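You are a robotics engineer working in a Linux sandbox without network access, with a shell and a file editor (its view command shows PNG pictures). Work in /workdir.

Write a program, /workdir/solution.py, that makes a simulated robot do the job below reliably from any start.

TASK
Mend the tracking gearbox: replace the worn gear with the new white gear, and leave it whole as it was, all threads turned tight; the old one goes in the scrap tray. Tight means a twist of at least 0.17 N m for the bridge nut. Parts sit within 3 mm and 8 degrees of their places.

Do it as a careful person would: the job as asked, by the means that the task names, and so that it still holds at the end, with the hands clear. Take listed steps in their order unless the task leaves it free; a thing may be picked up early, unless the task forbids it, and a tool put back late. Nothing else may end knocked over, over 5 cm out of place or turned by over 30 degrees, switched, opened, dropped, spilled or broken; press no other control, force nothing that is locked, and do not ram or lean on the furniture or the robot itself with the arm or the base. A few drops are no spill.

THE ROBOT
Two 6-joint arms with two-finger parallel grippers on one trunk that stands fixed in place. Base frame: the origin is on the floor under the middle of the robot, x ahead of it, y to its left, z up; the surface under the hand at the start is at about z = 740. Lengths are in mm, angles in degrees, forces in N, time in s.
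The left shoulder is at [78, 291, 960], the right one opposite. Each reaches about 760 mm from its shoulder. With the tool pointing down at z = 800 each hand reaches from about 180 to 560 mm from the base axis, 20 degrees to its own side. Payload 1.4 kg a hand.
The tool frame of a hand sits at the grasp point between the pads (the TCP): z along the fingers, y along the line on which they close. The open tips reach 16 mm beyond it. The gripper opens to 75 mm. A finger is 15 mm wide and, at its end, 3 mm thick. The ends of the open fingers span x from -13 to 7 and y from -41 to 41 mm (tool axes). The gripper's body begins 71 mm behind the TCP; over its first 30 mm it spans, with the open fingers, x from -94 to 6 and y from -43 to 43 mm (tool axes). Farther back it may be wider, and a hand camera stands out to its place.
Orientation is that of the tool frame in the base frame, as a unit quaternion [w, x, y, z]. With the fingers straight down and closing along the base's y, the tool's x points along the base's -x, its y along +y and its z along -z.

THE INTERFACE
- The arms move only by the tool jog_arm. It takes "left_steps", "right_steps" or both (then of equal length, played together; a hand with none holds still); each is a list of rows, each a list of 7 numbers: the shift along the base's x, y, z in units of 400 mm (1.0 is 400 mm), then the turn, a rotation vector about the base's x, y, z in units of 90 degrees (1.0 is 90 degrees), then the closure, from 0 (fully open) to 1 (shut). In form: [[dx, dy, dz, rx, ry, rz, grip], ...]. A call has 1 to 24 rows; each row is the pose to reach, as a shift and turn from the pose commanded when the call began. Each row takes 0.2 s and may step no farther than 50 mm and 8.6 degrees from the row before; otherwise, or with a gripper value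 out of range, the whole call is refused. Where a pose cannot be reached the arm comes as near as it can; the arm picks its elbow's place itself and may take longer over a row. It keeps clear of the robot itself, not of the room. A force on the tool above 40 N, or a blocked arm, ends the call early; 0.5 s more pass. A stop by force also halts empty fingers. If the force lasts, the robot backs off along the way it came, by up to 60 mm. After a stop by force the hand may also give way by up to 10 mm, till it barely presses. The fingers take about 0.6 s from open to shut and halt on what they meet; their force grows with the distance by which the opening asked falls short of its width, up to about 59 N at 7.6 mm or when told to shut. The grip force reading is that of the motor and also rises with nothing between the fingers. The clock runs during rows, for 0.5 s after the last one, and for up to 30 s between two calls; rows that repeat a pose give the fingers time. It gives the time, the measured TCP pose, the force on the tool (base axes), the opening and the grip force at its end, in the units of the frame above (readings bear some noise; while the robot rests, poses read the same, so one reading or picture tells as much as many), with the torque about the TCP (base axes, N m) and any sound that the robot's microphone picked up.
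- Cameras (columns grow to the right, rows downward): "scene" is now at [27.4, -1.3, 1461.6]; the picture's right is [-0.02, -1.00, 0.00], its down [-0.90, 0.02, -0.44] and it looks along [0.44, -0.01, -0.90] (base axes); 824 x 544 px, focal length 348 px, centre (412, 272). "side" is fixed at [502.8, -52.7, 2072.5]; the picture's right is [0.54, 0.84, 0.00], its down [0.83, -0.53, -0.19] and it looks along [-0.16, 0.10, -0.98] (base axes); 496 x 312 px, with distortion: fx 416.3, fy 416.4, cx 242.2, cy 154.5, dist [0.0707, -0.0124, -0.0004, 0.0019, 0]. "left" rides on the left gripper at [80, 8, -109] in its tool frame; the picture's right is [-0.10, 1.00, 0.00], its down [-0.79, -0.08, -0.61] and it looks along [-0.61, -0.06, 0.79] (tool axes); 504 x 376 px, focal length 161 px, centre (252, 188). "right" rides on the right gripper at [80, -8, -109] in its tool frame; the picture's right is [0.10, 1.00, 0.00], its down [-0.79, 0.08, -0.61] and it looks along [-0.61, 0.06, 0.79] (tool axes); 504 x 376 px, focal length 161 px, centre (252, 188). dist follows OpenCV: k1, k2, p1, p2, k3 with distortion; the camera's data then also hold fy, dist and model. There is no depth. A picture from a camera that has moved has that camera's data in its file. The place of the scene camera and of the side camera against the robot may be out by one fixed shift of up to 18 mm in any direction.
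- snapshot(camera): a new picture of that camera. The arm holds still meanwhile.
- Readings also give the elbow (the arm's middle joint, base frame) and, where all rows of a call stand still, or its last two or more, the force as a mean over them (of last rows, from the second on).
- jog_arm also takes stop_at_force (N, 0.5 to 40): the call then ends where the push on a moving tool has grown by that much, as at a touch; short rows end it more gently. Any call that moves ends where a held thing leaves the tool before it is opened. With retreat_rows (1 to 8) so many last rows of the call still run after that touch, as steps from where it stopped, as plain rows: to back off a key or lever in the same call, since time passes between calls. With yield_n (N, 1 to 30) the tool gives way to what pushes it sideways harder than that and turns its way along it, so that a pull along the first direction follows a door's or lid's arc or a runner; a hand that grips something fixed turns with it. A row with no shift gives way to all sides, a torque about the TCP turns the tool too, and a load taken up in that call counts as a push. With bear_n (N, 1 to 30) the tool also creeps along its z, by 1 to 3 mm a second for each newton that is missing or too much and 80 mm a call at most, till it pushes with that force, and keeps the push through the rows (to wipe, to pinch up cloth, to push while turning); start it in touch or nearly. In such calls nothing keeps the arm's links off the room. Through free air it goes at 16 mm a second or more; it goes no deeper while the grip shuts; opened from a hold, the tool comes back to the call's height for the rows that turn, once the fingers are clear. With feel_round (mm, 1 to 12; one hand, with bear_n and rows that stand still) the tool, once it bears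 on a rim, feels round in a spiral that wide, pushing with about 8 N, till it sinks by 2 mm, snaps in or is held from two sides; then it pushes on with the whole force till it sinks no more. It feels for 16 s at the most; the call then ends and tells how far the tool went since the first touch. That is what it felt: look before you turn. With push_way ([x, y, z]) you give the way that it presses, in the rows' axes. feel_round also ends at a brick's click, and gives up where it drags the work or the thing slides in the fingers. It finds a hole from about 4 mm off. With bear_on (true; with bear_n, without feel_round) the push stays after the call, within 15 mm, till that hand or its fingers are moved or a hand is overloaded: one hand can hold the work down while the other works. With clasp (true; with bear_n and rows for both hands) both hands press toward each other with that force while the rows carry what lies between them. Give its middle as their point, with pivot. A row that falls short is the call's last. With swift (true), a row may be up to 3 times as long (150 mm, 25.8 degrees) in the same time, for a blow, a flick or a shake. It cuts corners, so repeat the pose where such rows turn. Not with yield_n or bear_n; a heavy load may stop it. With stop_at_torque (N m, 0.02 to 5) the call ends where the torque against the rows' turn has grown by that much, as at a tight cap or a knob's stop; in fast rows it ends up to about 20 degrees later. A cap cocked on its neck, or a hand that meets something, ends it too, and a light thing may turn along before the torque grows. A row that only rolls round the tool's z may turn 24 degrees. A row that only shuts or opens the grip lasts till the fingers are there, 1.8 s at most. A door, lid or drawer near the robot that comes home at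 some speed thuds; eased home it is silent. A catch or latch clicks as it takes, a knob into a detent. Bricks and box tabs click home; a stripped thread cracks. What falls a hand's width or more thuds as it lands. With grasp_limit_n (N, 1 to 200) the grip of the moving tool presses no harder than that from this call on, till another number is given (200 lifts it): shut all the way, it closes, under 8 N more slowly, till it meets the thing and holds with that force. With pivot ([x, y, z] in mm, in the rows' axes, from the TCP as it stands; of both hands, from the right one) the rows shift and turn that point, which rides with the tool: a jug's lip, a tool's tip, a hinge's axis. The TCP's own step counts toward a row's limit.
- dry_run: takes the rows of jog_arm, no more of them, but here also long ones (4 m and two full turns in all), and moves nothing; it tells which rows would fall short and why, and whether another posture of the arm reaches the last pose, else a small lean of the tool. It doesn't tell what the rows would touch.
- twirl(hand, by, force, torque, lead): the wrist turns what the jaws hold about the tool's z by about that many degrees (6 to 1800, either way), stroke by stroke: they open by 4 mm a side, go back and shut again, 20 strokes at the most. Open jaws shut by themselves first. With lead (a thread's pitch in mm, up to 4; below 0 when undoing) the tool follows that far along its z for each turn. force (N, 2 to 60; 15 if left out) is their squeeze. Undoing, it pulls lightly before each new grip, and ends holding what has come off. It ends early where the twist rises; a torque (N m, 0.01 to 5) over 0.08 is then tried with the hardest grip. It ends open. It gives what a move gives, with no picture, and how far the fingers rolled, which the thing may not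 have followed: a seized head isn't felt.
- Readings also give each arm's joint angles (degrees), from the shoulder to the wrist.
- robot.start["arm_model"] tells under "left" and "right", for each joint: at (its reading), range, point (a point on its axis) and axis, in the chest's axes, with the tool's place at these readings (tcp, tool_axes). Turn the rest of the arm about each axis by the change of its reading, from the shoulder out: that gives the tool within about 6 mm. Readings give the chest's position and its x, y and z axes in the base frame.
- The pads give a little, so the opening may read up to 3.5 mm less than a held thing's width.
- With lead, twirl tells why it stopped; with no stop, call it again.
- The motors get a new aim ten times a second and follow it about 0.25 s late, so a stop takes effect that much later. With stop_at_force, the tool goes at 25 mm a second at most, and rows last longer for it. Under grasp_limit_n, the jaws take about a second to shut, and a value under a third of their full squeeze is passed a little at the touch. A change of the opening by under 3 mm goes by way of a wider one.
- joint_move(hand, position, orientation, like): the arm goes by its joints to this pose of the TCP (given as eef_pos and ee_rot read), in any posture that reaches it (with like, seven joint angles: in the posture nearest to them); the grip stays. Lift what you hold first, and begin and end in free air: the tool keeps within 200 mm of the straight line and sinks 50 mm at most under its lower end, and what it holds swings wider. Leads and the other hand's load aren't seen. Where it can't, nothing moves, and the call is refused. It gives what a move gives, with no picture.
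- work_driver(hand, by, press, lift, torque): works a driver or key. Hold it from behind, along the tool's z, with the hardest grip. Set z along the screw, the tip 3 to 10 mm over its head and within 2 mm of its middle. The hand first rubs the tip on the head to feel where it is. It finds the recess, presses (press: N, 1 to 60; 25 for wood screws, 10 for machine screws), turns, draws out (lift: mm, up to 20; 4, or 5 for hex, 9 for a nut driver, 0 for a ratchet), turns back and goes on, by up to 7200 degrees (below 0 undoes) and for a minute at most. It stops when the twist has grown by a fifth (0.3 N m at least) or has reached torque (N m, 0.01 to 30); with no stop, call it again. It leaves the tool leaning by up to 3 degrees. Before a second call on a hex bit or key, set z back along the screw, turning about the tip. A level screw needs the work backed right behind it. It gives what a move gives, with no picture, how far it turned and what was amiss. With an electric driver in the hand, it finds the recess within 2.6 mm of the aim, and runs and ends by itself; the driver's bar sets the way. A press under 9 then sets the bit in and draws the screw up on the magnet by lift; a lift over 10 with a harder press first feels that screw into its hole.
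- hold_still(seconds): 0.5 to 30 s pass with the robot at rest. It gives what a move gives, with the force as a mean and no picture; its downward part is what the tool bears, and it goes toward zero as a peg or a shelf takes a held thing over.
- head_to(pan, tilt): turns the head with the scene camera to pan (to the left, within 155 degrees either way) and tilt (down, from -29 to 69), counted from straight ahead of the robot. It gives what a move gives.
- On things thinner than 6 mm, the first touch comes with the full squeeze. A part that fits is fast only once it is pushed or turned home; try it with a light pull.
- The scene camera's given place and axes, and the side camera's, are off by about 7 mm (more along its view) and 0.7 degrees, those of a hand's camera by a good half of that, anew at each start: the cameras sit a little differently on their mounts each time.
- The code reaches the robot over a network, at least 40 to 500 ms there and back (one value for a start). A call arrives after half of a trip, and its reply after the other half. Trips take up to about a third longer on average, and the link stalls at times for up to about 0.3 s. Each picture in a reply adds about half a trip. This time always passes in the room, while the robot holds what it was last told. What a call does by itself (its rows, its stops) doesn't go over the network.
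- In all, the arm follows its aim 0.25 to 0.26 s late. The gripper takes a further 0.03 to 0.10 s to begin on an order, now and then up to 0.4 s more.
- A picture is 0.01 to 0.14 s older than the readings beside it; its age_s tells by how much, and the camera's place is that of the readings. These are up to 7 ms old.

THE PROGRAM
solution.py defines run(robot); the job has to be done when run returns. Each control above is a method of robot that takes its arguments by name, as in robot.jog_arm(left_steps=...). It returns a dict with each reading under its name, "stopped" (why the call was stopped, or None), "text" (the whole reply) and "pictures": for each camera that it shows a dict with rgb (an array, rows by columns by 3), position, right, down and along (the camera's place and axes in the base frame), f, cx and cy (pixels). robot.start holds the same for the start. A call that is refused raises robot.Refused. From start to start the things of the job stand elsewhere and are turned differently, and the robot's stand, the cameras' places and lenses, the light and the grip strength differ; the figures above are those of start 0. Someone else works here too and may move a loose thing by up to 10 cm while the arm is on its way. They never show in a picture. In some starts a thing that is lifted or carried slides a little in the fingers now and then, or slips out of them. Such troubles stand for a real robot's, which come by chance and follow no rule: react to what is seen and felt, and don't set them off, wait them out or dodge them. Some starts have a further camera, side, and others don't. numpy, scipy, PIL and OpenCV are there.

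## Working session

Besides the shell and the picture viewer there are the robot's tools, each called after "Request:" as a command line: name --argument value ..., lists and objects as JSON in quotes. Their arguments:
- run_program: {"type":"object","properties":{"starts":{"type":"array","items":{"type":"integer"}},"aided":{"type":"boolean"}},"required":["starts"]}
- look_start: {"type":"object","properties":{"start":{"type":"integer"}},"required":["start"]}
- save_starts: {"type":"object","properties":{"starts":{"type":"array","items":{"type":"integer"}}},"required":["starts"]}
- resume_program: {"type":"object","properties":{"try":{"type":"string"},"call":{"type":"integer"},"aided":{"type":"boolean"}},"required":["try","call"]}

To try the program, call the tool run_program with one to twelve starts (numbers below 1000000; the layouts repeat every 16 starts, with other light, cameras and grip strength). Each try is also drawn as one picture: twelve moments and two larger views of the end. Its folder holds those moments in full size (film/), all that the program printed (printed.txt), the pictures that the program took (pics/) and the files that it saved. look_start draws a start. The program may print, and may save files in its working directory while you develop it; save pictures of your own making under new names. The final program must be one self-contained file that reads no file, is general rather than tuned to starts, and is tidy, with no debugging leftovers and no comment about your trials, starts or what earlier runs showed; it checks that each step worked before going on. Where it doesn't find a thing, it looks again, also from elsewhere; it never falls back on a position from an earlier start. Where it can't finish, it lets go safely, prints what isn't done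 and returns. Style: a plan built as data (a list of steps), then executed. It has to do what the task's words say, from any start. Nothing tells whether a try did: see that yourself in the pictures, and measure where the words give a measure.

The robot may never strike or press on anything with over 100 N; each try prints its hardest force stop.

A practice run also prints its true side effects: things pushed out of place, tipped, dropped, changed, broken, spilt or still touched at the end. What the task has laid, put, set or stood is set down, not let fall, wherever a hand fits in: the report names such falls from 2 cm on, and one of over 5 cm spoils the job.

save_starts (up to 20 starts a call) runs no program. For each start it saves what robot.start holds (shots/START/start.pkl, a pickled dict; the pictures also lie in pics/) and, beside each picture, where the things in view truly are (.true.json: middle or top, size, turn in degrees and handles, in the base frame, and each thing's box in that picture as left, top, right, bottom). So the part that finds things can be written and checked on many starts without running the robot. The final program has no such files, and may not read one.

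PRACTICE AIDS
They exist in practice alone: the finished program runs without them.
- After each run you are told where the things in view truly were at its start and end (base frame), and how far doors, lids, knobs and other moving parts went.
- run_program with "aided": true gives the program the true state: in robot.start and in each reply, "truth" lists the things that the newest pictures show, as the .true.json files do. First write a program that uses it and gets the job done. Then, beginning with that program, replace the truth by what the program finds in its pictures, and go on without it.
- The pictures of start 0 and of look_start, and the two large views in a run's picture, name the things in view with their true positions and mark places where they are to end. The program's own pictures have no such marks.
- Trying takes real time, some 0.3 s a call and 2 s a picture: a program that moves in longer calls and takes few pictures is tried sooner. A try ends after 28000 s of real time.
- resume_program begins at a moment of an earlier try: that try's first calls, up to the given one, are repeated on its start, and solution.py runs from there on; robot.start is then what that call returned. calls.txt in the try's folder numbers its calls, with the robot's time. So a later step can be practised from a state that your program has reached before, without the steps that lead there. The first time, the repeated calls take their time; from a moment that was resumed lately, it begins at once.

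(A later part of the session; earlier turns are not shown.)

```bash
cd /workdir; cat dev/lint.py; cat dev/build.sh; sed -n 1,520p solution.py
```

```text
import ast,re,sys,builtins
src=open('/workdir/solution.py').read(); tree=ast.parse(src)
names=[n.id for n in ast.walk(tree) if isinstance(n,ast.Name) and isinstance(n.ctx,ast.Load)]+[n.attr for n in ast.walk(tree) if isinstance(n,ast.Attribute) and isinstance(n.ctx,ast.Load)]
for n in ast.walk(tree):
    if isinstance(n,(ast.FunctionDef,ast.ClassDef)) and n.name not in names and not n.name.startswith('__') and n.name!='run': print('unused def',n.name,n.lineno)
    if isinstance(n,ast.Attribute) and isinstance(n.ctx,ast.Store) and n.attr not in names: print('unused attr',n.attr,n.lineno)
    if isinstance(n,(ast.Import,ast.ImportFrom)):
        for a in n.names:
            if (a.asname or a.name) not in names: print('unused import',a.name)
    if isinstance(n,ast.FunctionDef):
        loads={m.id for m in ast.walk(n) if isinstance(m,ast.Name) and isinstance(m.ctx,ast.Load)}
        for m in ast.walk(n):
            if isinstance(m,ast.Name) and isinstance(m.ctx,ast.Store) and m.id not in loads and m.id!='_': print('unused var',n.name,m.id,m.lineno)
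        for a in n.args.args:
            if a.arg not in loads and a.arg!='self': print('unused arg',n.name,a.arg)
for body in [tree.body]+[c.body for c in tree.body if isinstance(c,ast.ClassDef)]:
    for n in body:
        if isinstance(n,ast.Assign):
            for m in ast.walk(n):
                if isinstance(m,ast.Name) and isinstance(m.ctx,ast.Store) and m.id not in names: print('unused const',m.id)
for i,l in enumerate(src.split('\n'),1):
    if len(l)>120: print('long',i,len(l),l.strip()[:60])
    if l!=l.rstrip(): print('trailing',i)
#!/bin/bash
# build.sh experiment.py -> dev solution ; build.sh (no args) -> final
cd /workdir/dev
python3 - "$1" <<'P'
import glob, re, sys
parts = [open(f).read().strip("\n") for f in sorted(glob.glob("src/[a-y]_*.py"))]
text = "\n\n\n".join(parts) + "\n"
if sys.argv[1]:
    text += "\n\n" + open("src/z_dev.py").read() + open(sys.argv[1]).read()
else:
    text = "".join(l for l in text.splitlines(True) if not re.match(r" *(self|job)\.say\(", l))
open("../solution.py", "w").write(text)
P
python3 -m py_compile ../solution.py; rm -rf ../__pycache__
"""Replace the worn gear of the tracking gearbox.

Everything is measured against the gearbox itself: a model of it is fitted to
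the hand cameras' pictures, which tells where the fingers truly are. Lengths
are in mm; angles are in radians unless a name or a comment says degrees.
"""
from collections import Counter, namedtuple
from itertools import product

import cv2
import numpy as np
from scipy.optimize import least_squares
from scipy.spatial.transform import Rotation

UP = np.array([0.0, 0.0, 1.0])


class Trouble(Exception):
    """A step did not work."""


# ---------------------------------------------------------------- geometry

def turn(vector):
    return cv2.Rodrigues(np.array(vector, float))[0]


def turn_of(matrix):
    return Rotation.from_matrix(matrix).as_rotvec()


def pose(rotation=np.eye(3), place=(0, 0, 0)):
    out = np.eye(4)
    out[:3, :3], out[:3, 3] = rotation, place
    return out


def shift(x=0.0, y=0.0, z=0.0):
    return pose(place=(x, y, z))


def inverse(frame):
    return pose(frame[:3, :3].T, -frame[:3, :3].T @ frame[:3, 3])


def apply(frame, points):
    return np.asarray(points, float) @ frame[:3, :3].T + frame[:3, 3]


def twist(step, about=np.zeros(3)):
    """The motion that shifts a point by step[:3] and turns round it by step[3:]."""
    rotation = turn(step[3:])
    return pose(rotation, about - rotation @ about + step[:3])


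def difference(to, start):
    """Shift of the origin and turn from one frame to another."""
    return np.r_[to[:3, 3] - start[:3, 3], turn_of(to[:3, :3] @ start[:3, :3].T)]


def moved(frame, step):
    return twist(step, frame[:3, 3]) @ frame


def skew(v):
    return np.array([[0, -v[2], v[1]], [v[2], 0, -v[0]], [-v[1], v[0], 0]])


def carry(lever):
    """Maps a small shift and turn at one point to those at that point plus lever."""
    out = np.eye(6)
    out[:3, 3:] = -skew(lever)
    return out


def heading(frame):
    return np.arctan2(frame[1, 1], frame[0, 1]) - np.pi / 2


def tilt(frame):
    return np.arccos(np.clip(frame[2, 2], -1, 1))


def aligned(frame, axis, about):
    """The frame turned the shortest way, round a point, so that its z lies along the axis."""
    normal = np.cross(frame[:3, 2], axis)
    angle = np.arctan2(np.linalg.norm(normal), frame[:3, 2] @ axis)
    return twist(np.r_[0, 0, 0, normal * angle / max(np.linalg.norm(normal), 1e-12)], about) @ frame


def level(frame):
    return aligned(frame, UP, frame[:3, 3])


def pointing_down(yaw, lean):
    """Tool axes for a yaw and a lean about the closing line, both in degrees."""
    return turn(np.radians(yaw) * UP) @ turn([0, -np.radians(lean), 0]) @ np.diag([-1.0, 1.0, -1.0])


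# ---------------------------------------------------------------- shapes of the things

COLOURS = {
    "wood": (165, 135, 92), "dark": (58, 62, 70), "steel": (135, 135, 125), "hole": (45, 45, 42),
    "brass": (150, 110, 22), "orange": (190, 75, 25), "blue": (45, 70, 175), "worn": (98, 76, 46),
    "white": (195, 195, 185), "red": (140, 25, 25),
}

# An upright box (half sizes a, b) or cylinder (radius a). "edges" tells which
# of its edges are worth measuring: its "outline", the rims of its "ends", or None.
Solid = namedtuple("Solid", "round colour x y low high a b edges")


def box(colour, x, y, low, high, a, b, edges="outline"):
    return Solid(False, colour, x, y, low, high, a, b, edges)


def cylinder(colour, x, y, low, high, radius, edges="outline"):
    return Solid(True, colour, x, y, low, high, radius, radius, edges)


def hole(y, depth, radius):
    return cylinder("hole", 0, y, -0.02, depth + 0.02, radius, "ends")


def gear_shape(colour, hub, rim=28.4):
    return [cylinder(colour, 0, 0, 0, 7.5, rim), cylinder(colour, 0, 0, 7.5, 18, hub, None), hole(0, 18, 3.0)]


# The gearbox's frame lies on the board under its middle, y towards the motor.
POSTS = (105.0, -105.0)
SHAFTS = (24.0, -13.5, -51.0)
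STUD_TOP, SHAFT_TOP = 90.0, 76.0
CHASSIS = (
    [box("dark", 0, 0, 24, 30.6, 44.4, 119.3), cylinder("brass", 0, 61.5, 33, 41, 9, None)]
    + [cylinder("steel", 0, y, 30.6, 71, 6.8) for y in POSTS]
    + [cylinder("steel", 0, y, 71, STUD_TOP, 3) for y in POSTS]
    + [cylinder("steel", 0, y, 30.6, SHAFT_TOP, 2.5) for y in SHAFTS]
    + [cylinder("hole", x, y, 0, 24, 9, None) for x in (-35, 35) for y in (-108, 108)]
)
RESTS = [box("wood", 110, y, 0, 10, 22, 4, None) for y in (-50, 50)]
BOARD = box("wood", 30, 0, -50, 0, 160, 330, None)
TABLE = box("wood", 0, 0, -50, -9, 900, 900, None)
SURROUNDS = box("wood", -35, 0, -50, 0, 235, 460, None)  # where a fallen part is sought
BEHIND_BOARD = [box("wood", 305, 0, 0, 260, 100, 330, None)]
NUT = [cylinder("brass", 0, 0, 4.3, 14.8, 12.35), cylinder("brass", 0, 0, 0, 4.3, 7, None), hole(0, 14.8, 3.6)]
PLATE = [box("steel", 0, 0, 0, 6, 12.1, 118.1)] + [hole(y, 6, 3.6) for y in SHAFTS]
TRAY = ([box("red", 0, 0, 0, 4, 53.3, 53.3, None)]
        + [box("red", s * 51.3, 0, 1.5, 24, 2, 50) for s in (-1, 1)]
        + [box("red", 0, s * 51.3, 1.5, 24, 50, 2) for s in (-1, 1)])

PITCH, THREAD = 1.0, 6.0  # of the studs: a nut comes free this high over its seat

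# seat: the part's foot in the gearbox's frame; pin: top of what it slides onto;
# width: across the grip; tips: height of the fingertips over its foot when held;
# lands: how high over its seat it comes to rest when it is put on.
Kind = namedtuple("Kind", "solids seat pin width tips lands", defaults=[None] * 4 + [0.0])
KINDS = {
    "left nut": Kind(NUT, (0, POSTS[0], 77), STUD_TOP, 23.5, 3.5, THREAD),
    "right nut": Kind(NUT, (0, POSTS[1], 77), STUD_TOP, 23.5, 3.5, THREAD),
    "plate": Kind(PLATE, (0, 0, 71), STUD_TOP, 23, 0.0),
    "orange gear": Kind(gear_shape("orange", 7), (0, SHAFTS[2], 51), SHAFT_TOP, 17.5, 9.5),
    "blue gear": Kind(gear_shape("blue", 9), (0, SHAFTS[1], 42), SHAFT_TOP, 17.5, 9.5),
    "worn gear": Kind(gear_shape("worn", 9, 27), (0, SHAFTS[0], 33), SHAFT_TOP, 17.5, 9.5),
    "white gear": Kind(gear_shape("white", 9), (0, SHAFTS[0], 33), SHAFT_TOP, 17.5, 9.5),
    "tray": Kind(TRAY),
}


def offset_solids(solids, by):
    return [s._replace(x=s.x + by[0], y=s.y + by[1], low=s.low + by[2], high=s.high + by[2]) for s in solids]


def middle_of(place, solids):
    """The middle of a thing's widest solid."""
    return apply(place, (0, 0, (solids[0].low + solids[0].high) / 2))


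def lowest(place, solids):
    """The height of a thing's lowest point."""
    slope = np.abs(place[2, :2])
    return min(apply(place, (s.x, s.y, z))[2] - (s.a * np.hypot(*slope) if s.round else slope @ (s.a, s.b))
               for s in solids for z in (s.low, s.high))


def apart(one, other, solids):
    """How far two poses of a thing differ, in mm; a round thing's spin does not count."""
    main = solids[0]
    points = [(0, 0, main.high), (0, 0, main.high + 15)] + ([] if main.round else [(0, main.b / 2, 0)])
    return np.linalg.norm(apply(one, points) - apply(other, points), axis=1).max()


def attitudes():
    """Rotations that point a thing's axis in all directions, about 30 degrees apart."""
    return [turn(bearing * UP) @ turn((0, slant, 0)) for slant in np.radians(np.arange(0, 181, 30))
            for bearing in np.linspace(0, 2 * np.pi, int(11 * np.sin(slant) + 1.5), endpoint=False)]


def footprint(solids, spacing=6.0):
    """Points that cover a thing as seen from above, at the height of its widest solid's top."""
    main = solids[0]
    x, y = np.meshgrid(*(np.linspace(-half, half, int(2 * half / spacing) + 2) for half in (main.a, main.b)))
    if main.round:
        x, y = np.array([x, y]) * np.maximum(np.abs(x), np.abs(y)) / (np.hypot(x, y) + 1e-9)
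    return np.c_[x.ravel(), y.ravel(), np.full(x.size, main.high)]


def skin(solids):
    """Points on the top and bottom faces of a thing's solids."""
    return np.vstack([footprint([s]) * (1, 1, 0) + (s.x, s.y, z)
                      for s in solids if s.colour != "hole" for z in (s.low, s.high)])


def ray_depth(solid, origin, rays):
    """How far along each ray the solid is met (infinite where it is missed)."""
    x, y = origin[0] - solid.x, origin[1] - solid.y
    with np.errstate(divide="ignore", invalid="ignore"):
        spans = [((solid.low - origin[2]) / rays[:, 2], (solid.high - origin[2]) / rays[:, 2])]
        if solid.round:
            a, b = rays[:, 0] ** 2 + rays[:, 1] ** 2, x * rays[:, 0] + y * rays[:, 1]
            root = np.sqrt(b * b - a * (x * x + y * y - solid.a ** 2))
            spans.append(((-b - root) / a, (-b + root) / a))
        else:
            spans.append(((-solid.a - x) / rays[:, 0], (solid.a - x) / rays[:, 0]))
            spans.append(((-solid.b - y) / rays[:, 1], (solid.b - y) / rays[:, 1]))
        enter = np.max([np.minimum(*span) for span in spans], 0)
        leave = np.min([np.maximum(*span) for span in spans], 0)
        return np.where((enter < leave) & (enter > 0), enter, np.inf)


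def inside(solid, frame, points):
    """How far inside a box's rim each point lies, as seen from above."""
    return ((solid.a, solid.b) - np.abs(apply(inverse(frame), points)[..., :2] - (solid.x, solid.y))).min(-1)


def drop_from(point, bodies):
    """How far below a point the first of the bodies lies."""
    down = np.array([[1e-4, 1e-4, -1]])
    return min(ray_depth(solid, apply(inverse(frame), point), down @ frame[:3, :3])[0]
               for frame, solids in bodies for solid in solids)


def clearance(points, bodies):
    """The least distance from any of the points to any solid of the bodies."""
    least = np.inf
    for frame, solids in bodies:
        local = apply(inverse(frame), points)
        for s in solids:
            x, y = np.abs(local[:, 0] - s.x), np.abs(local[:, 1] - s.y)
            z = np.maximum(s.low - local[:, 2], local[:, 2] - s.high)
            gaps = np.c_[np.hypot(x, y) - s.a, z] if s.round else np.c_[x - s.a, y - s.b, z]
            least = min(least, (np.linalg.norm(np.maximum(gaps, 0), axis=1) + np.minimum(gaps.max(1), 0)).min())
    return least


def segment(start, end, outward, count):
    """Points on a straight edge, each with the edge's direction and its outward side."""
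    start, end = np.array(start, float), np.array(end, float)
    along = (end - start) / np.linalg.norm(end - start)
    points = start + (end - start) * ((np.arange(count) + 0.5) / count)[:, None]
    return np.hstack([points, np.tile(np.r_[along, outward], (count, 1))])


def outline(solid, eye, spacing=2.5):
    """Edge points of a solid as seen from the eye, in the form that segment gives."""
    middle = np.array([solid.x, solid.y, (solid.low + solid.high) / 2])
    half = np.array([solid.a, solid.b, (solid.high - solid.low) / 2])
    eye = eye - middle
    rows = []

    def straight(centre, reach, outward):
        count = max(1, int(2 * np.linalg.norm(reach) / spacing))
        rows.append(segment(middle + centre - reach, middle + centre + reach, outward, count))

    if not solid.round:
        axes = np.eye(3)
        for i, j, k in ((0, 1, 2), (0, 2, 1), (1, 2, 0)):
            for si, sj in ((-1, -1), (-1, 1), (1, -1), (1, 1)):
                if (si * eye[i] > half[i]) != (sj * eye[j] > half[j]):
                    outward = si * axes[i] + sj * axes[j]
                    straight(outward * half, axes[k] * half[k], outward)
        return np.vstack(rows)
    angles = np.linspace(0, 2 * np.pi, max(16, int(9 * solid.a / spacing)), endpoint=False)
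    radial = np.c_[np.cos(angles), np.sin(angles), 0 * angles]
    around = np.cross(UP, radial)
    if solid.edges == "ends":
        return np.hstack([middle + radial * solid.a + np.sign(eye[2]) * half[2] * UP, around, radial])
    for end in (-1, 1):
        shown = (radial @ eye > solid.a) != (end * eye[2] > half[2])
        rows.append(np.hstack([middle + radial * solid.a + end * half[2] * UP, around, radial + end * UP])[shown])
    distance = np.hypot(eye[0], eye[1])
    if distance > 1.2 * solid.a:
        for side in (-1, 1):
            angle = np.arctan2(eye[1], eye[0]) + side * np.arccos(solid.a / distance)
            outward = np.array([np.cos(angle), np.sin(angle), 0])
            straight(outward * solid.a, half[2] * UP, outward)
    return np.vstack(rows)


# ---------------------------------------------------------------- shape of the hand (tool frame)

TIP = 15.0
WRIST = (-44, 0, -166)
BODY_FRONT = 175.0  # a hand that comes nearer to the robot than this x may meet its body


def finger_back(z):
    return -8.5 - 0.87 * np.maximum(12.5 - z, 0)


def finger_thickness(z):
    return 2.8 + 0.18 * (14 - z) + 0.24 * np.maximum(-13.5 - z, 0)


def finger_edges(gap):
    """The edges of the two fingers that the hand's own camera sees."""
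    g = gap / 2
    one = np.vstack([
        segment((6, g + 2.7, 13), (6, g + 7.3, -12.5), (0, 1, 0), 14),
        segment((6, g + 8.2, -14.5), (6, g + 21.5, -46.5), (0, 1, 0), 20),
        segment((6, g + 0.3, 14.25), (6, g + 2.5, 14.25), (0, 0, 1), 3),
        segment((4, g - 0.2, 14), (-7, g - 0.2, 14), (0, -1, 0), 5),
        segment((-10.5, g + 0.2, 10.4), (-22, g + 0.35, -2.7), (0, -1, 0), 9)])
    return np.vstack([one, one * np.tile([1, -1, 1], 3)])


def hand_hulls(gap):
    """Corner points of convex pieces that together cover the hand as its camera sees it."""
    hulls = [[(x, y, z) for x in (7, -60) for y in (-75, 75) for z in (-58, -105)]]
    for side in (-1, 1):
        for heights in ((14.3, -13.5), (-13.5, -72)):
            hulls.append([(x, side * (gap / 2 + y), z) for z in heights
                          for x in (6, finger_back(z)) for y in (0, finger_thickness(z))])
    return hulls


def hand_points(gap):
    """Points on the fingers, the gripper's body, the camera and the wrist, to test for clearance."""
    points = [(x, side * (gap / 2 + y), z) for z in np.arange(TIP, -60, -5) for side in (-1, 1)
              for x in np.linspace(finger_back(z), 7, int(-finger_back(z) / 6) + 2)
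              for y in (0, finger_thickness(z))]
    points += [(x, y, -60) for x in np.linspace(-94, 6, 11) for y in np.linspace(-60, 60, 13)]
    points += [(80 + x, y, -109 + z) for x in (-18, 0, 18) for y in (-24, -12, 0, 12, 24) for z in (-18, 0, 18)]
    return np.array(points + [WRIST])


# ---------------------------------------------------------------- pictures

def shade(rgb):
    """Two colour ratios and a weak brightness term, all logarithmic, so shadows count for little."""
    log = np.log(np.asarray(rgb, np.float32) + 12)
    red, green, blue = log[..., 0], log[..., 1], log[..., 2]
    return np.stack([red - green, blue - green, 0.12 * red + 0.24 * green + 0.04 * blue], -1)


COLOUR_NAMES = list(COLOURS)
SHADES = shade([COLOURS[name] for name in COLOUR_NAMES])


def likeness(shades, colour):
    """From 0 to 1, how well each shade fits a named colour."""
    return np.exp(-8 * np.sum((shades - SHADES[COLOUR_NAMES.index(colour)]) ** 2, -1))


def votes_for(shades, colour, expected):
    """From -1 to 1, whether each shade is a named colour rather than the numbered one expected there."""
    sought, behind = SHADES[COLOUR_NAMES.index(colour)], SHADES[expected]
    way, offset = sought - behind, shades - (sought + behind) / 2
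    square = np.sum(way ** 2, -1) + 1e-6
    along = np.sum(offset * way, -1) / square
    aside = np.linalg.norm(offset - np.clip(along, -0.5, 1)[..., None] * way, axis=-1)
    votes = np.minimum(np.clip(4 * along, -1, 1), np.clip(3 - aside / 0.12, -0.5, 1)) * np.minimum(square / 0.04, 1)
    glint = (colour == "brass") * (shades[..., 1] < -0.1) * np.clip((shades[..., 2] - 2.03) / 0.1, 0, 1)
    return votes + glint * np.maximum(0.5 - votes, 0)


# frame: the fitted pose in the camera's frame; information: how firmly the edges
# fix it, about centre; matched: edge points that were found; share: their part of all.
Fit = namedtuple("Fit", "frame centre information matched share")


class View:
    """One picture. A body is a pair (pose in the camera's frame, solids)."""

    def __init__(self, picture):
        self.image = np.asarray(picture["rgb"], np.float32)
        self.shades = shade(self.image)
        woody = (np.abs(self.shades[..., 0] - 0.25) < 0.22) & (self.shades[..., 1] < -0.15)
        if woody.mean() > 0.05:
            self.shades += np.float32([0.19, -0.34, 1.92]) - np.median(self.shades[woody], 0)
        self.focal = picture["f"]
        self.middle = np.array([picture["cx"], picture["cy"]]) - 0.5
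        axes = np.array([picture["right"], picture["down"], picture["along"]], float).T
        self.given = pose(turn(turn_of(axes)), picture["position"])
        self.free = np.ones(self.image.shape[:2], np.float32)

    def project(self, points):
        return self.focal * points[..., :2] / np.maximum(points[..., 2:], 1.0) + self.middle

    def rays(self, pixels):
        return np.concatenate([(pixels - self.middle) / self.focal, np.ones(pixels.shape[:-1] + (1,))], -1)

    @staticmethod
    def sample(image, pixels, how=cv2.INTER_CUBIC):
        pixels = pixels.astype(np.float32)
        return cv2.remap(image, pixels[..., 0], pixels[..., 1], how, borderMode=cv2.BORDER_CONSTANT)

    def is_free(self, pixels):
        return self.sample(self.free, pixels[None], cv2.INTER_LINEAR)[0] > 0.99

    def hide(self, hulls, frame):
        """Leaves out what lies behind these convex pieces."""
        hidden = np.zeros(self.free.shape, np.uint8)
        for hull in hulls:
            pixels = np.clip(self.project(apply(frame, hull)), -4000, 4000)
            cv2.fillConvexPoly(hidden, cv2.convexHull(np.round(pixels).astype(np.int32)), 1)
        self.free[cv2.dilate(hidden, np.ones((5, 5), np.uint8)) > 0] = 0

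    def cast(self, bodies, pixels):
        """Depth and colour number of the nearest solid at each pixel; the ground is wood."""
        rays = self.rays(pixels)
        depth, colour = np.full(len(rays), np.inf), np.zeros(len(rays), int)
        for frame, solids in bodies:
            back = inverse(frame)
            local = rays @ back[:3, :3].T
            for solid in solids:
                met = ray_depth(solid, back[:3, 3], local)
                nearer = met < depth
                depth[nearer], colour[nearer] = met[nearer], COLOUR_NAMES.index(solid.colour)
        return depth, colour

    def from_above(self, camera, centre, span, cell):
        """The shades on a level square round the centre, what of it is in view, and its points."""
        steps = np.arange(-span, span + cell / 2, cell)
        points = centre + np.stack(np.meshgrid(steps, steps, [0.0], indexing="ij"), -1)[:, :, 0]
        pixels = self.project(apply(inverse(camera), points))
        shades, free = (self.sample(image, pixels, cv2.INTER_LINEAR) for image in (self.shades, self.free))
        return shades, free, points

    def normals(self, frame, edges):
        """Where edge points fall in the picture, and the outward direction there."""
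        points = edges[:, :3]
        pixels = self.project(apply(frame, points))
        along = self.project(apply(frame, points + 0.05 * edges[:, 3:6])) - pixels
        outward = self.project(apply(frame, points + 0.05 * edges[:, 6:9])) - pixels
        normal = np.c_[along[:, 1], -along[:, 0]] / (np.linalg.norm(along, axis=1)[:, None] + 1e-12)
        return pixels, normal * np.sign(np.sum(normal * outward, 1))[:, None]

    def measure(self, pixels, normal, contrast, reach):
        """Finds, along each normal, the edge with the expected contrast; gives places and weights."""
        steps = np.arange(-reach - 2, reach + 2.01, 0.25)
        lines = pixels[:, None] + steps[None, :, None] * normal[:, None]
        aside = np.c_[-normal[:, 1], normal[:, 0]][:, None]
        shades, colours = (sum(self.sample(image, lines + k * aside) for k in (-1, 0, 1)) / 3
                           for image in (self.shades, self.image))
        steps, rows = steps[6:-6], np.arange(len(pixels))
        strength = np.einsum("ijk,ik->ij", shades[:, :-12] - shades[:, 12:],
                             contrast / np.sum(contrast ** 2, 1)[:, None])
        best = np.argmax(np.minimum(strength, 1) * (1 - 0.3 * (steps / reach) ** 2) + 0.2 * strength, 1)
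        jump = colours[rows, best] - colours[rows, best + 12]
        slope = np.maximum(np.einsum("ijk,ik->ij", colours[:, 4:-8] - colours[:, 8:-4], jump), 0) ** 2
        offset = steps[best]
        for _ in range(4):
            weight = slope * np.exp(-0.5 * ((steps - offset[:, None]) / 1.2) ** 2) + 1e-9
            offset = (weight * steps).sum(1) / weight.sum(1)
        weight = np.clip((strength[rows, best] - 0.15) / 0.3, 0, 1) * (np.abs(offset) < reach)
        return pixels + offset[:, None] * normal, weight

    def visible_edges(self, frame, solids, others):
        """The body's edge points that should show, with their pixels, normals and contrasts."""
        eye = inverse(frame)[:3, 3]
        edges = np.vstack([outline(solid, eye) for solid in solids if solid.edges])
        pixels, normal = self.normals(frame, edges)
        depth = apply(frame, edges[:, :3])[:, 2]
        size = np.array(self.free.shape[::-1])
        keep = (depth > 20) & np.all((pixels > 6) & (pixels < size - 7), 1) & self.is_free(pixels)
        points, pixels, normal, depth = edges[keep, :3], pixels[keep], normal[keep], depth[keep]
        probes = np.vstack([pixels + k * normal for k in (-1.3, -0.15, 0.15, 1.5)])
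        met, colour = (a.reshape(4, -1) for a in self.cast([(frame, solids)] + list(others), probes))
        contrast = SHADES[colour[1]] - SHADES[colour[2]]
        keep = (np.all(met[1:3] > depth - 3, 0) & (colour[0] == colour[1]) & (colour[2] == colour[3])
                & (np.linalg.norm(contrast, axis=1) > 0.15))
        return points[keep], pixels[keep], normal[keep], contrast[keep]

    def solve(self, frame, guess, centre, doubt, points, found, normal, weight, scale):
        """The pose that brings the points onto their edges, held near the guess by its doubt (a covariance)."""
        stiffness = np.linalg.inv(doubt)
        for _ in range(5):
            seen = apply(frame, points)
            miss = np.sum(normal * (self.project(seen) - found), 1)
            slope = np.c_[normal, -np.sum(normal * seen[:, :2], 1) / seen[:, 2]] * self.focal / seen[:, 2:]
            jacobian = np.c_[slope, np.cross(seen - centre, slope)]
            trust = weight / (1 + (miss / scale) ** 2)
            information = jacobian.T @ (jacobian * trust[:, None])
            motion = frame @ inverse(guess)
            strayed = np.r_[apply(motion, centre) - centre, turn_of(motion[:3, :3])]
            step = np.linalg.solve(information + stiffness, -jacobian.T @ (trust * miss) - stiffness @ strayed)
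            frame = twist(step, centre) @ frame
        matched = int(np.sum((weight > 0.3) & (np.abs(miss) < 1.5 * np.maximum(1, self.focal / seen[:, 2]))))
        return Fit(frame, centre, information, matched, matched / len(points))

    def fit(self, guess, solids, others, centre, doubt, reaches=(5, 3, 2.5), start=None):
        """Fits a body's edges to the picture."""
        fit = Fit(guess if start is None else start, centre, np.zeros((6, 6)), 0, 0.0)
        for reach in reaches:
            points, pixels, normal, contrast = self.visible_edges(fit.frame, solids, others)
            if len(points) < 8:
                return fit._replace(matched=0, share=0.0)
            found, weight = self.measure(pixels, normal, contrast, reach)
            fit = self.solve(fit.frame, guess, centre, doubt, points, found, normal,
                             weight * self.is_free(found), 0.22 * reach)
        return fit

    def search(self, guess, solids, span=50, angles=(-6, -3, 0, 3, 6), scales=(0.93, 1, 1.07)):
        """A rough pose for a body that may lie up to span pixels from the guess, by its colours."""
        height, width = self.free.shape
        pixels = np.stack(np.meshgrid(np.arange(0, width, 2), np.arange(0, height, 2)), -1) + 0.5
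        shape, pad = pixels.shape[:2], span // 2
        depth, colour = (a.reshape(shape) for a in self.cast([(guess, solids)], pixels.reshape(-1, 2)))
        rows, columns = np.nonzero(np.isfinite(depth))
        if len(rows) < 10:
```

```bash
cd /workdir; sed -n 520,1040p solution.py
```

```text
        if len(rows) < 10:
            return guess
        near = cv2.dilate(np.isfinite(depth).astype(np.float32), np.ones((9, 9), np.uint8))
        shades, free = (cv2.resize(a, shape[::-1], interpolation=cv2.INTER_AREA) for a in (self.shades, self.free))
        maps = {c: np.pad((likeness(shades, COLOUR_NAMES[c]) - 0.3) * free, pad) for c in np.unique(colour[near > 0])}
        best, motion = -np.inf, None
        for angle in angles:
            for scale in scales:
                warp, score = cv2.getRotationMatrix2D((columns.mean(), rows.mean()), angle, scale), 0
                for c, like in maps.items():
                    patch = cv2.warpAffine((colour == c) * near, warp, shape[::-1])
                    score = score + cv2.matchTemplate(like, patch, cv2.TM_CCORR) / np.sqrt(patch.sum() + 20) / scale
                _, top, _, place = cv2.minMaxLoc(score)
                if top > best:
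                    best, motion = top, warp + np.c_[np.zeros((2, 2)), np.array(place) - pad]
        some = np.linspace(0, len(rows) - 1, 200).astype(int)
        rows, columns = rows[some], columns[some]
        points = self.rays(pixels[rows, columns]) * depth[rows, columns][:, None]
        target = 2 * np.c_[columns, rows, np.ones(len(rows))] @ motion.T + 0.5

        def misses(step):
            off = self.project(apply(twist(step), points)) - target
            return np.r_[off.ravel() / 30, step[:3] / 10, step[3:] / 0.06]
        return twist(least_squares(misses, np.zeros(6)).x) @ guess


def spread(mm, degrees):
    """A pose's covariance from its scatter in place and in turn (one number or three each)."""
    return np.diag(np.r_[np.broadcast_to(mm, 3), np.radians(np.broadcast_to(degrees, 3))] ** 2)


def turned(covariance, rotation):
    both = np.kron(np.eye(2), rotation)
    return both @ covariance @ both.T


def find_mount(views, gaps, nominal):
    """Where the camera sits on its hand, from the fingers' edges in some of its pictures."""
    guess = inverse(nominal)
    edges = [finger_edges(gap) for gap in gaps]
    shifts = np.stack(np.meshgrid(*[np.arange(-12.0, 12.1)] * 3), -1).reshape(-1, 3)
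    score = -3e-4 * len(views) * np.sum(shifts ** 2, 1)
    for view, edge in zip(views, edges):
        normal = view.normals(guess, edge)[1]
        pixels = view.project(apply(guess, edge[:, :3])[None] + shifts[:, None])
        light = cv2.GaussianBlur(view.shades[..., 2], (0, 0), 0.8)
        step = view.sample(light, pixels + 1.8 * normal) - view.sample(light, pixels - 1.8 * normal)
        score += np.clip(step / 0.3, -0.3, 1).mean(1)
    frame = shift(*shifts[score.argmax()]) @ guess
    for reach in (3, 2.5, 2.5):
        columns = []
        for view, edge in zip(views, edges):
            pixels, normal = view.normals(frame, edge)
            found, weight = view.measure(pixels, normal, np.tile([-0.1, 0.15, -0.35], (len(edge), 1)), reach)
            columns.append((edge[:, :3], found, normal, weight))
        fit = views[0].solve(frame, guess, np.zeros(3), spread(4, 0.25),
                             *(np.concatenate(column) for column in zip(*columns)), 0.5)
        frame = fit.frame
    return inverse(frame), fit.share


def peaks(score, count, apart):
    """The cells of the highest peaks of a map, at least so many cells apart."""
    score, found = score.copy(), []
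    for _ in range(count):
        _, top, _, (column, row) = cv2.minMaxLoc(score)
        found.append((top, (row, column)))
        cv2.circle(score, (column, row), int(apart), -1e9, -1)
    return found


def find_gearbox(view, solids, table):
    """The gearbox's pose from the scene camera, starting from its blue and orange gears; or None."""
    shades, free, points = view.from_above(view.given, np.array([420.0, 0, table + 60]), 420, 2)
    blue, orange = (cv2.blur(likeness(shades, colour) * free, (13, 13)) for colour in ("blue", "orange"))
    cool = ((shades[..., 1] > -0.12) & (shades[..., 0] < 0.12) & (shades[..., 2] < 2.0) & (free > 0.9))
    best = None
    for _, cell in peaks(blue * cv2.dilate(orange, np.ones((45, 45), np.uint8)), 3, 30):
        offsets = points[..., :2] - points[cell][:2]
        distance = np.linalg.norm(offsets, axis=-1)
        cloud = offsets[cool & (distance < 135)]
        if len(cloud) < 100:
            continue
        along = np.linalg.eigh(np.cov(cloud.T))[1][:, 1]
        along *= -np.sign(np.sum((orange * (distance < 70))[..., None] * offsets, (0, 1)) @ along)
        guess = pose(turn(UP * np.arctan2(-along[0], along[1])), (*points[cell][:2], table + 9)) @ shift(y=-SHAFTS[1])
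        guess = inverse(view.given) @ guess
        start = view.search(guess, solids, 30, (-12, -8, -4, 0, 4, 8, 12), (1,))
        fit = view.fit(guess, solids, [], guess[:3, 3], turned(spread(25, (0.7, 0.7, 15)), guess[:3, :3]),
                       (5, 4, 3, 2.5, 2), start)
        if fit.share > 0.55 and (best is None or fit.matched > best.matched):
            best = fit
    return best


def colour_peaks(view, camera, solids, centre, span, known, board, count=3):
    """Level poses near the centre and round the board where the picture has a thing's colour in its shape."""
    main = solids[0]
    height = max(s.high for s in solids) / 2 if not main.round else main.high
    shades, free, points = view.from_above(camera, centre + height * UP, span, 2)
    pixels = view.project(apply(inverse(camera), points)).reshape(-1, 2)
    expected = view.cast([(inverse(camera) @ place, body) for place, body in known], pixels)[1]
    like = (votes_for(shades, main.colour, expected.reshape(free.shape)) * free).astype(np.float32)
    like[inside(SURROUNDS, board, points) < 0] = 0
    steps = 2.0 * np.arange(-int(main.b * 0.71) - 6, int(main.b * 0.71) + 7)
    x, y = np.meshgrid(steps, steps, indexing="ij")
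    found = []
    for yaw in np.radians([0] if main.round else np.arange(-90, 90, 6) if main.a != main.b else np.arange(-45, 45, 9)):
        across, along = x * np.cos(yaw) + y * np.sin(yaw), y * np.cos(yaw) - x * np.sin(yaw)
        outside = np.hypot(x, y) - main.a if main.round else np.maximum(abs(across) - main.a, abs(along) - main.b)
        inner, ring = outside < 0, (outside > 3) & (outside < 10)
        score = cv2.filter2D(like, -1, inner / inner.sum() - 0.6 * ring / ring.sum(), borderType=cv2.BORDER_CONSTANT)
        found += [(top, yaw, points[cell] - height * UP) for top, cell in peaks(score, count, main.a)]
    best = []
    for top, yaw, place in sorted(found, key=lambda item: -item[0]):
        if top > -0.15 and all(np.linalg.norm(place - other[:3, 3]) > main.a for other in best):
            best.append(pose(turn(yaw * UP), place))
    return best[:count]


class Patch:
    """The part of a picture round a guessed pose of a thing, to judge other poses by."""

    def __init__(self, view, camera, solids, guess, known):
        self.view, self.solids, self.back = view, solids, inverse(camera)
        rim = view.project(apply(self.back @ guess, footprint(solids) * (1.7, 1.7 if solids[0].round else 1.2, 1)))
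        size = np.array(view.free.shape[::-1])
        low, high = np.clip(rim.min(0) - 8, 0, size - 1), np.clip(rim.max(0) + 8, 1, size)
        step = max(1.0, np.sqrt(np.prod(high - low) / 3000))
        pixels = np.stack(np.meshgrid(*(np.arange(a, b, step) for a, b in zip(low, high))), -1).reshape(-1, 2)
        self.pixels, free = pixels, view.is_free(pixels)
        self.depth, expected = view.cast([(self.back @ place, body) for place, body in known], pixels)
        self.depth[~free] = 0
        self.shades = view.shades[tuple(np.round(pixels).astype(int).clip(0, size - 1).T[::-1])]
        self.votes = votes_for(self.shades, solids[0].colour, expected) * free

    def cover(self, place):
        """The pixels of the thing's faces and of its holes at a pose, and the share of it that is not hidden."""
        depth, colour = self.view.cast([(self.back @ place, self.solids)], self.pixels)
        shown, holes = depth < self.depth, colour == COLOUR_NAMES.index("hole")
        return shown & ~holes, shown & holes, shown.sum() / max(np.isfinite(depth).sum(), 1)

    def overlap(self, place):
        """From 0 to 1, how well the thing at this pose shows and covers the pixels of its colour, and no others."""
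        face, holes, shown = self.cover(place)
        if face.sum() < 20:
            return 0.0
        dark = np.clip((np.median(self.shades[face, 2]) - self.shades[holes, 2]) / 0.25, 0, 1)
        ayes, noes = np.maximum(self.votes, 0), np.maximum(-self.votes, 0)
        return min(shown / 0.7, 1) * (0.85 * ayes[face].sum() / (ayes[~holes].sum() + noes[face].sum() + 1)
                                      + 0.15 * (dark.sum() + 2) / (len(dark) + 4))

    def nut_marks(self, place):
        """A nut's outline is much the same any way up. This rates a pose by where its dark hole shows,
        and by the end that faces the camera: its top looks even, its collar does not."""
        face, holes, _ = self.cover(place)
        if face.sum() < 20:
            return 0.0
        dark = np.clip((np.median(self.shades[face, 2]) - self.shades[:, 2] - 0.1) / 0.15, 0, 1)
        in_hole = (dark[holes].sum() + 0.6) / (dark[face | holes].sum() + 2)
        frame = self.back @ place
        facing = -frame[:3, 2] @ frame[:3, 3] / np.linalg.norm(frame[:3, 3])
        ring = [(radius * np.cos(angle), radius * np.sin(angle), NUT[0].high if facing > 0 else NUT[0].low)
                for radius in (6, 7.5, 9) for angle in np.radians(np.arange(0, 360, 15))]
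        shades = self.view.sample(self.view.shades, self.view.project(apply(frame, ring))[None], cv2.INTER_LINEAR)
        wrong_end = np.clip(0.5 + np.sign(facing) * (np.std(shades[..., 2]) - 0.031) / 0.02, 0, 1)
        return 0.4 * (in_hole - 0.3) - 0.3 * wrong_end * (abs(facing) > 0.45)

    def score(self, place):
        return self.overlap(place) + (self.nut_marks(place) if self.solids is NUT else 0)

    def likeliest(self, heights, count=4):
        """Poses of a round thing, its middle at one of the heights, that cover the patch's colour: flat and askew."""
        camera, ayes = inverse(self.back), np.maximum(self.votes, 0) + 1e-9
        target = ayes @ self.pixels / ayes.sum()
        for _ in range(3):
            near = ayes * np.exp(-4.5 * np.sum(((self.pixels - target) / (np.ptp(self.pixels, axis=0) + 1)) ** 2, 1))
            target = near @ self.pixels / near.sum()
        ray = camera[:3, :3] @ self.view.rays(target)
        places = [pose(rotation, camera[:3, 3] + ray * (height - camera[2, 3]) / ray[2]
                       - middle_of(pose(rotation), self.solids)) for rotation in attitudes() for height in heights]
        places.sort(key=self.overlap, reverse=True)
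        askew = []
        for place in places:
            if abs(place[2, 2]) < 0.99 and all(place[:3, 2] @ other[:3, 2] < 0.7 for other in askew):
                askew.append(place)
        return [next(place for place in places if way * place[2, 2] > 0.99) for way in (1, -1)] + askew[:count]


# ---------------------------------------------------------------- arms

class Chain:
    """The kinematics of one arm, as its motors read them."""
    JOINTS = [0, 1, 3, 4, 5, 6]

    def __init__(self, start, side):
        model, chest = start["arm_model"][side], np.array(start["chest position"])
        self.zero = np.radians(model["at"])[self.JOINTS]
        self.low, self.high = np.radians(model["range"])[self.JOINTS].T
        self.points = np.array(model["point"])[self.JOINTS] + chest
        self.axes = np.array(model["axis"])[self.JOINTS]
        self.axes /= np.linalg.norm(self.axes, axis=1)[:, None]
        self.tool = pose(turn(turn_of(np.array(model["tool_axes"]).T)), np.array(model["tcp"]) + chest)

    def forward(self, joints):
        """The tool's pose, its Jacobian and a point on each joint's axis."""
        frame, points, axes = np.eye(4), [], []
        for point, axis, angle in zip(self.points, self.axes, joints - self.zero):
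            points.append(frame[:3, :3] @ point + frame[:3, 3])
            axes.append(frame[:3, :3] @ axis)
            rotation = turn(axis * angle)
            frame = frame @ pose(rotation, point - rotation @ point)
        frame, points, axes = frame @ self.tool, np.array(points), np.array(axes)
        return frame, np.vstack([np.cross(axes, frame[:3, 3] - points).T, axes.T]), points

    def backward(self, target, joints=None):
        """Joint angles that reach the target, or None; without a start, those with the elbow up."""
        if joints is None:
            wrist = apply(target, WRIST) - self.points[0]
            bearing = np.arctan2(wrist[1], wrist[0])
            roll = (heading(target) - bearing + np.pi) % (2 * np.pi) - np.pi
            joints = np.array([bearing * self.axes[0, 2], 0.6, 1.4, 0.9, np.pi / 2, -roll * self.axes[0, 2]])
        weights = np.repeat([1.0, 200.0], 3)
        for _ in range(25):
            frame, jacobian, _ = self.forward(joints)
            miss = weights * np.r_[target[:3, 3] - frame[:3, 3],
                                   cv2.Rodrigues(target[:3, :3] @ frame[:3, :3].T)[0].ravel()]
            if np.linalg.norm(miss) < 0.02:
                return joints
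            jacobian = jacobian * weights[:, None]
            step = np.linalg.solve(jacobian.T @ jacobian + 4 * np.eye(6), jacobian.T @ miss)
            joints = np.clip(joints + step / max(1, np.abs(step).max() / 0.4), self.low, self.high)
        return None

    def room(self, joints):
        """How far the joints are from their ends, and the elbow from stretching, in degrees."""
        return np.degrees(min((joints - self.low).min(), (self.high - joints).min(), joints[2] - np.radians(25)))


class Truing:
    """Learns from pictures how far the tool truly lies from where the motors read it.

    A Kalman filter over the weights of a linear model: a motion of the gearbox,
    joint offsets, sag, play, fixed shifts and turns of the tool, and a last term
    that holds only near the present pose.
    """
    WORLD = np.sqrt(spread(18, 0.6))
    LINKS = ((1.3, 1, 2), (1.0, 2, 3), (0.45, 3, 4), (1.1, 5, 6))  # kg, midway between two points

    def __init__(self, chain):
        self.chain = chain
        self.centre = np.zeros(3)
        self.weights = np.zeros(self.terms(chain.zero, np.zeros(6))[1].shape[1])
        self.doubt = np.eye(len(self.weights))

    def terms(self, joints, play):
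        frame, jacobian, points = self.chain.forward(joints)
        ends = np.vstack([points, frame[:3, 3]])
        load = np.zeros(6)
        for mass, first, second in self.LINKS:
            lever = (ends[first] + ends[second]) / 2 - points
            load[:first + 1] -= 0.00981 * mass * np.sum(jacobian[3:].T * np.cross(lever, UP), 1)[:first + 1]
        per_degree = np.radians(jacobian)
        return frame, np.hstack([
            carry(frame[:3, 3] - self.centre) @ self.WORLD,
            per_degree * 1.2,
            per_degree * load * (0, 0.05, 0.1, 0.5, 1.0, 0),
            per_degree * play * (0.15, 0.04, 0.04, 0.08, 0.1, 0.1),
            per_degree * np.sin(joints) * 0.4,
            per_degree * np.cos(joints) * 0.4,
            np.eye(6)[:, 3:] * np.radians(2.5),
            np.kron(np.eye(2), frame[:3, :3]) @ np.sqrt(spread(1, 1)),
            np.sqrt(spread(0.4, 0.15))])

    def pose(self, joints, play):
        frame, terms = self.terms(joints, play)
        return moved(frame, terms @ self.weights)

    def covariance(self, joints, play):
        terms = self.terms(joints, play)[1]
        return terms @ self.doubt @ terms.T

    def wander(self, angle):
        """Forgets the local term as the joints move on."""
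        keep = np.ones(len(self.weights))
        keep[-6:] = np.exp(-angle / np.radians(8))
        self.weights *= keep
        self.doubt = self.doubt * np.outer(keep, keep) + np.diag(1 - keep ** 2)

    def unsettle(self, mm, degrees):
        """Allows for the gearbox having slid and turned on the board."""
        self.doubt[:6, :6] += spread((mm, mm, 0), (0, 0, degrees)) / np.diag(self.WORLD) ** 2

    def learn(self, joints, play, seen, noise):
        frame, terms = self.terms(joints, play)
        gain = self.doubt @ terms.T @ np.linalg.inv(terms @ self.doubt @ terms.T + noise)
        self.weights += gain @ (difference(seen, frame) - terms @ self.weights)
        self.doubt -= gain @ terms @ self.doubt


class Hand:
    """One arm with its gripper and camera. Its poses are true ones, in the gearbox's world."""
    FRICTION = np.radians([0.17, 0.55, 0.45, 0.25, 0.28, 0.26])  # how far each joint trails its command
    PACE = np.radians([3, 1.5, 3, 5, 9, 14])  # how far each may move in a row without swinging past
    OPEN = 75.0

    def __init__(self, robot, side):
        self.robot, self.side = robot, side
        self.sign = 1 if side == "left" else -1
        self.chain = Chain(robot.start, side)
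        self.truing = Truing(self.chain)
        axes = np.array([[-0.0976 * self.sign, -0.7875, -0.6087], [0.9952, -0.0770 * self.sign, -0.0598 * self.sign],
                         [0, -0.6117, 0.7911]])
        self.mount = pose(turn(turn_of(axes)), (80, 8 * self.sign, -109.3))
        self.play = np.zeros(6)
        self.closure = 0.0
        self.landings = 0
        self.joints = self.chain.zero
        self.note(robot.start)
        self.command = self.chain.forward(self.joints)[0]

    def note(self, reply):
        """Takes in the readings; the position, being read more finely, refines the joint angles."""
        self.reply = reply
        joints = np.radians(reply[self.side + "_joint angles"])[Chain.JOINTS]
        frame, jacobian, _ = self.chain.forward(joints)
        reach = jacobian[:3]
        miss = np.array(reply[self.side + "_eef_pos"]) - frame[:3, 3]
        joints = joints + reach.T @ np.linalg.solve(reach @ reach.T + 1e4 * np.eye(3), miss)
        self.truing.wander(np.abs(joints - self.joints).max())
        self.joints = joints
        self.gap = reply[self.side + "_finger_gap"]
        self.torque, self.load = reply[self.side + "_moment"][2], -reply[self.side + "_force"][2]

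    @property
    def tool(self):
        return self.truing.pose(self.joints, self.play)

    @property
    def camera(self):
        return self.tool @ self.mount

    def joints_for(self, target, start):
        """The readings at which the tool, coming from the start, truly has the target's pose; or None."""
        joints, error = start, difference(self.tool, self.chain.forward(self.joints)[0])
        origin = self.joints if start is None else start
        for _ in range(2):
            joints = self.chain.backward(moved(target, -error), joints)
            if joints is None:
                return None
            play = np.where(np.abs(joints - origin) > np.radians(0.2), np.sign(joints - origin), self.play)
            error = self.truing.terms(joints, play)[1] @ self.truing.weights
        return self.chain.backward(moved(target, -error), joints)

    def goal_for(self, target, start):
        joints = self.joints_for(target, start)
        if joints is None:
            raise Trouble(f"the {self.side} hand cannot reach that far")
        return joints

    def settle(self):
        """Waits until the arm has come to rest."""
        for _ in range(8):
            before = np.array(self.reply[self.side + "_eef_pos"])
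            self.note(self.robot.hold_still(seconds=0.5))
            if np.linalg.norm(self.reply[self.side + "_eef_pos"] - before) < 0.35:
                return

    def row(self, frame, closure):
        return [*(difference(frame, self.command) / np.repeat([400, np.pi / 2], 3)), closure]

    def send(self, rows, **options):
        """Plays rows of (commanded pose, closure); tells whether all of them ran."""
        longest = np.array([45, np.radians(8.4)]) * (3 if options.get("swift") else 1)
        steps, last = [], self.command
        for frame, closure in rows:
            way = difference(frame, last)
            count = int(np.max(np.linalg.norm(way.reshape(2, 3), axis=1) / longest)) + 1
            steps += [(moved(last, way * k / count), closure) for k in range(1, count + 1)]
            last = frame
        for k in range(0, len(steps), 24):
            batch = steps[k:k + 24]
            reply = self.robot.jog_arm(**{self.side + "_steps": [self.row(*step) for step in batch]}, **options)
            self.note(reply)
            self.command, self.closure = batch[-1]
            if reply["stopped"] or "out of reach" in reply["text"]:
                self.command, self.landings = self.chain.forward(self.joints)[0], 0
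                return False
        return True

    def follow(self, path, touching=False, **options):
        """Takes the joints along a path, leading each by its friction. A number in it sets the fingers' gap.

        Unless the hand is touching something, where it lands corrects what is known of its command.
        """
        anchor, lead, frame, closure, rows = self.joints, np.zeros(6), self.command, self.closure, []
        for item in path:
            if np.isscalar(item):
                closure = 1 - item / self.OPEN
            else:
                goal, moving = item, np.abs(item - anchor) > np.radians(0.06)
                lead, anchor = np.where(moving, np.sign(item - anchor), lead), np.where(moving, item, anchor)
                frame = self.chain.forward(np.clip(item + lead * self.FRICTION,
                                                   self.chain.low + 0.01, self.chain.high - 0.01))[0]
            rows.append((frame, closure))
        self.play = np.where(lead != 0, lead, self.play)
        done = self.send(rows, **options)
        if done and not touching and lead.any():
            self.settle()
            self.landings += 1
            miss = difference(self.chain.forward(self.joints)[0], self.chain.forward(goal)[0])
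            miss[2] = min(miss[2], 5)  # more may be something under the hand
            self.command = moved(self.command, miss * max(1 / (self.landings + 0.2), 0.25))
        return done

    def line(self, target, step=30.0, start=None):
        """A joint path on which the tool goes straight to the target, step mm a row."""
        joints = self.joints if start is None else start
        here = self.chain.forward(joints)[0]
        way = difference(self.chain.forward(self.goal_for(target, joints))[0], here)
        count = int(max(np.linalg.norm(way[:3]) / step, np.linalg.norm(way[3:]) / np.radians(7))) + 1
        path = []
        for k in range(1, count + 1):
            joints = self.chain.backward(moved(here, way * k / count), joints)
            if joints is None:
                raise Trouble(f"the {self.side} hand cannot go straight there")
            path.append(joints)
        return path

    def sweep(self, start, goal):
        """A path that is straight in the joints, and so within reach, but raised where it would sag below its ends."""
        count = 1
        while True:
            path = [start + (goal - start) * k / count for k in range(count + 1)]
            frames = [self.chain.forward(joints)[0] for joints in path]
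            steps = np.array([difference(b, a) for a, b in zip(frames, frames[1:])])
            over = max(np.linalg.norm(steps[:, :3], axis=1).max() / 36,
                       np.linalg.norm(steps[:, 3:], axis=1).max() / np.radians(7.4))
            if over <= 1:
                break
            count = int(count * over) + 1
        for k, frame in enumerate(frames):
            sag = min(frames[0][2, 3], frames[-1][2, 3]) - frame[2, 3]
            raised = self.chain.backward(shift(z=sag) @ frame, path[k]) if sag > 1 else None
            path[k] = path[k] if raised is None else raised
        return path[1:]

    def glide(self, target, step=30.0, **options):
        return self.follow(self.line(target, step), **options)

    def rise(self, height, step=10.0):
        """Goes straight up to the height, or as nearly so as the arm can."""
        up = shift(z=height - self.tool[2, 3])
        if up[2, 3] > 4:
            try:
                self.glide(up @ self.tool, step)
            except Trouble:
                self.send([(up @ self.command, self.closure)])

    def travel(self, target, height):
        """Goes up to the height, over and down to the target."""
        above = shift(z=max(0, height - target[2, 3])) @ target
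        goal = self.goal_for(above, None)
        self.rise(height)
        path = self.sweep(self.joints, goal)
        if above[2, 3] > target[2, 3]:
            path += self.line(target, 20, goal)
        if not self.follow(path):
            raise Trouble(f"the {self.side} hand did not get there ({self.reply['stopped'] or 'out of reach'})")

    def miss(self, target, lever):
        """How far the tool is from a pose, in mm; height counts little, yaw as at the end of a lever."""
        return np.linalg.norm(difference(target, self.tool) * (1, 1, 0.4, 0, 0, lever))

    def home_in(self, target, lever, tolerance):
        """Comes down onto a pose until it lands within the tolerance.

        Each joint comes from the same side every time, so that its friction acts alike.
        """
        self.landings = 0
        for attempt in range(5):
            if self.miss(target, lever) < tolerance:
                return
            if attempt > 1 and self.tool[2, 3] > target[2, 3] + 6 and self.load < -3.5:
                raise Trouble(f"something is in the way of the {self.side} hand")
            goal = self.goal_for(target, self.joints)
            way = goal - self.goal_for(shift(z=8) @ target, goal)
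            start = goal - np.where(way < np.radians(-0.03), -1, 1) * np.maximum(np.abs(way), np.radians(0.4))
            goal = self.goal_for(target, start)
            self.follow([start + (goal - start) * share for share in (0, 0, 0, 0.3, 0.6, 0.85, 1)])

    def path(self, targets):
        """A joint path through poses that lie close together."""
        path = [self.joints]
        for target in targets:
            path.append(self.goal_for(target, path[-1]))
        return path[1:]

    def paced(self, path):
        """The joint path in rows that start and stop gently, at a speed which the arm follows closely."""
        times = np.r_[0, np.cumsum(np.abs(np.diff(path, axis=0) / self.PACE).max(1))]
        share = np.linspace(0, 1, int(times[-1]) + 3)
        moments = times[-1] * (share - 0.11 * np.sin(2 * np.pi * share))
        return list(np.transpose([np.interp(moments, times, angles) for angles in np.transpose(path)]))

    def room_at(self, target):
        """How freely the arm takes this pose, in degrees to its nearest limit."""
        joints = self.chain.backward(target)
        if joints is not None:
            error = self.truing.terms(joints, self.play)[1] @ self.truing.weights
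            joints = self.chain.backward(moved(target, -error), joints)
        return -1 if joints is None else self.chain.room(joints)

    def meets_body(self, target):
        """Asks the robot whether the arm, coming down to this pose, would meet its own body."""
        read = moved(target, np.r_[-4, 0, -8, 0, 0, 0] - difference(self.tool, self.chain.forward(self.joints)[0]))
        rows = [self.row(frame, self.closure) for frame in (shift(z=140) @ read, read)]
        return "body" in self.robot.dry_run(**{self.side + "_steps": rows})["text"]

    def bearing(self, place):
        """The direction from the shoulder to a place, in degrees."""
```

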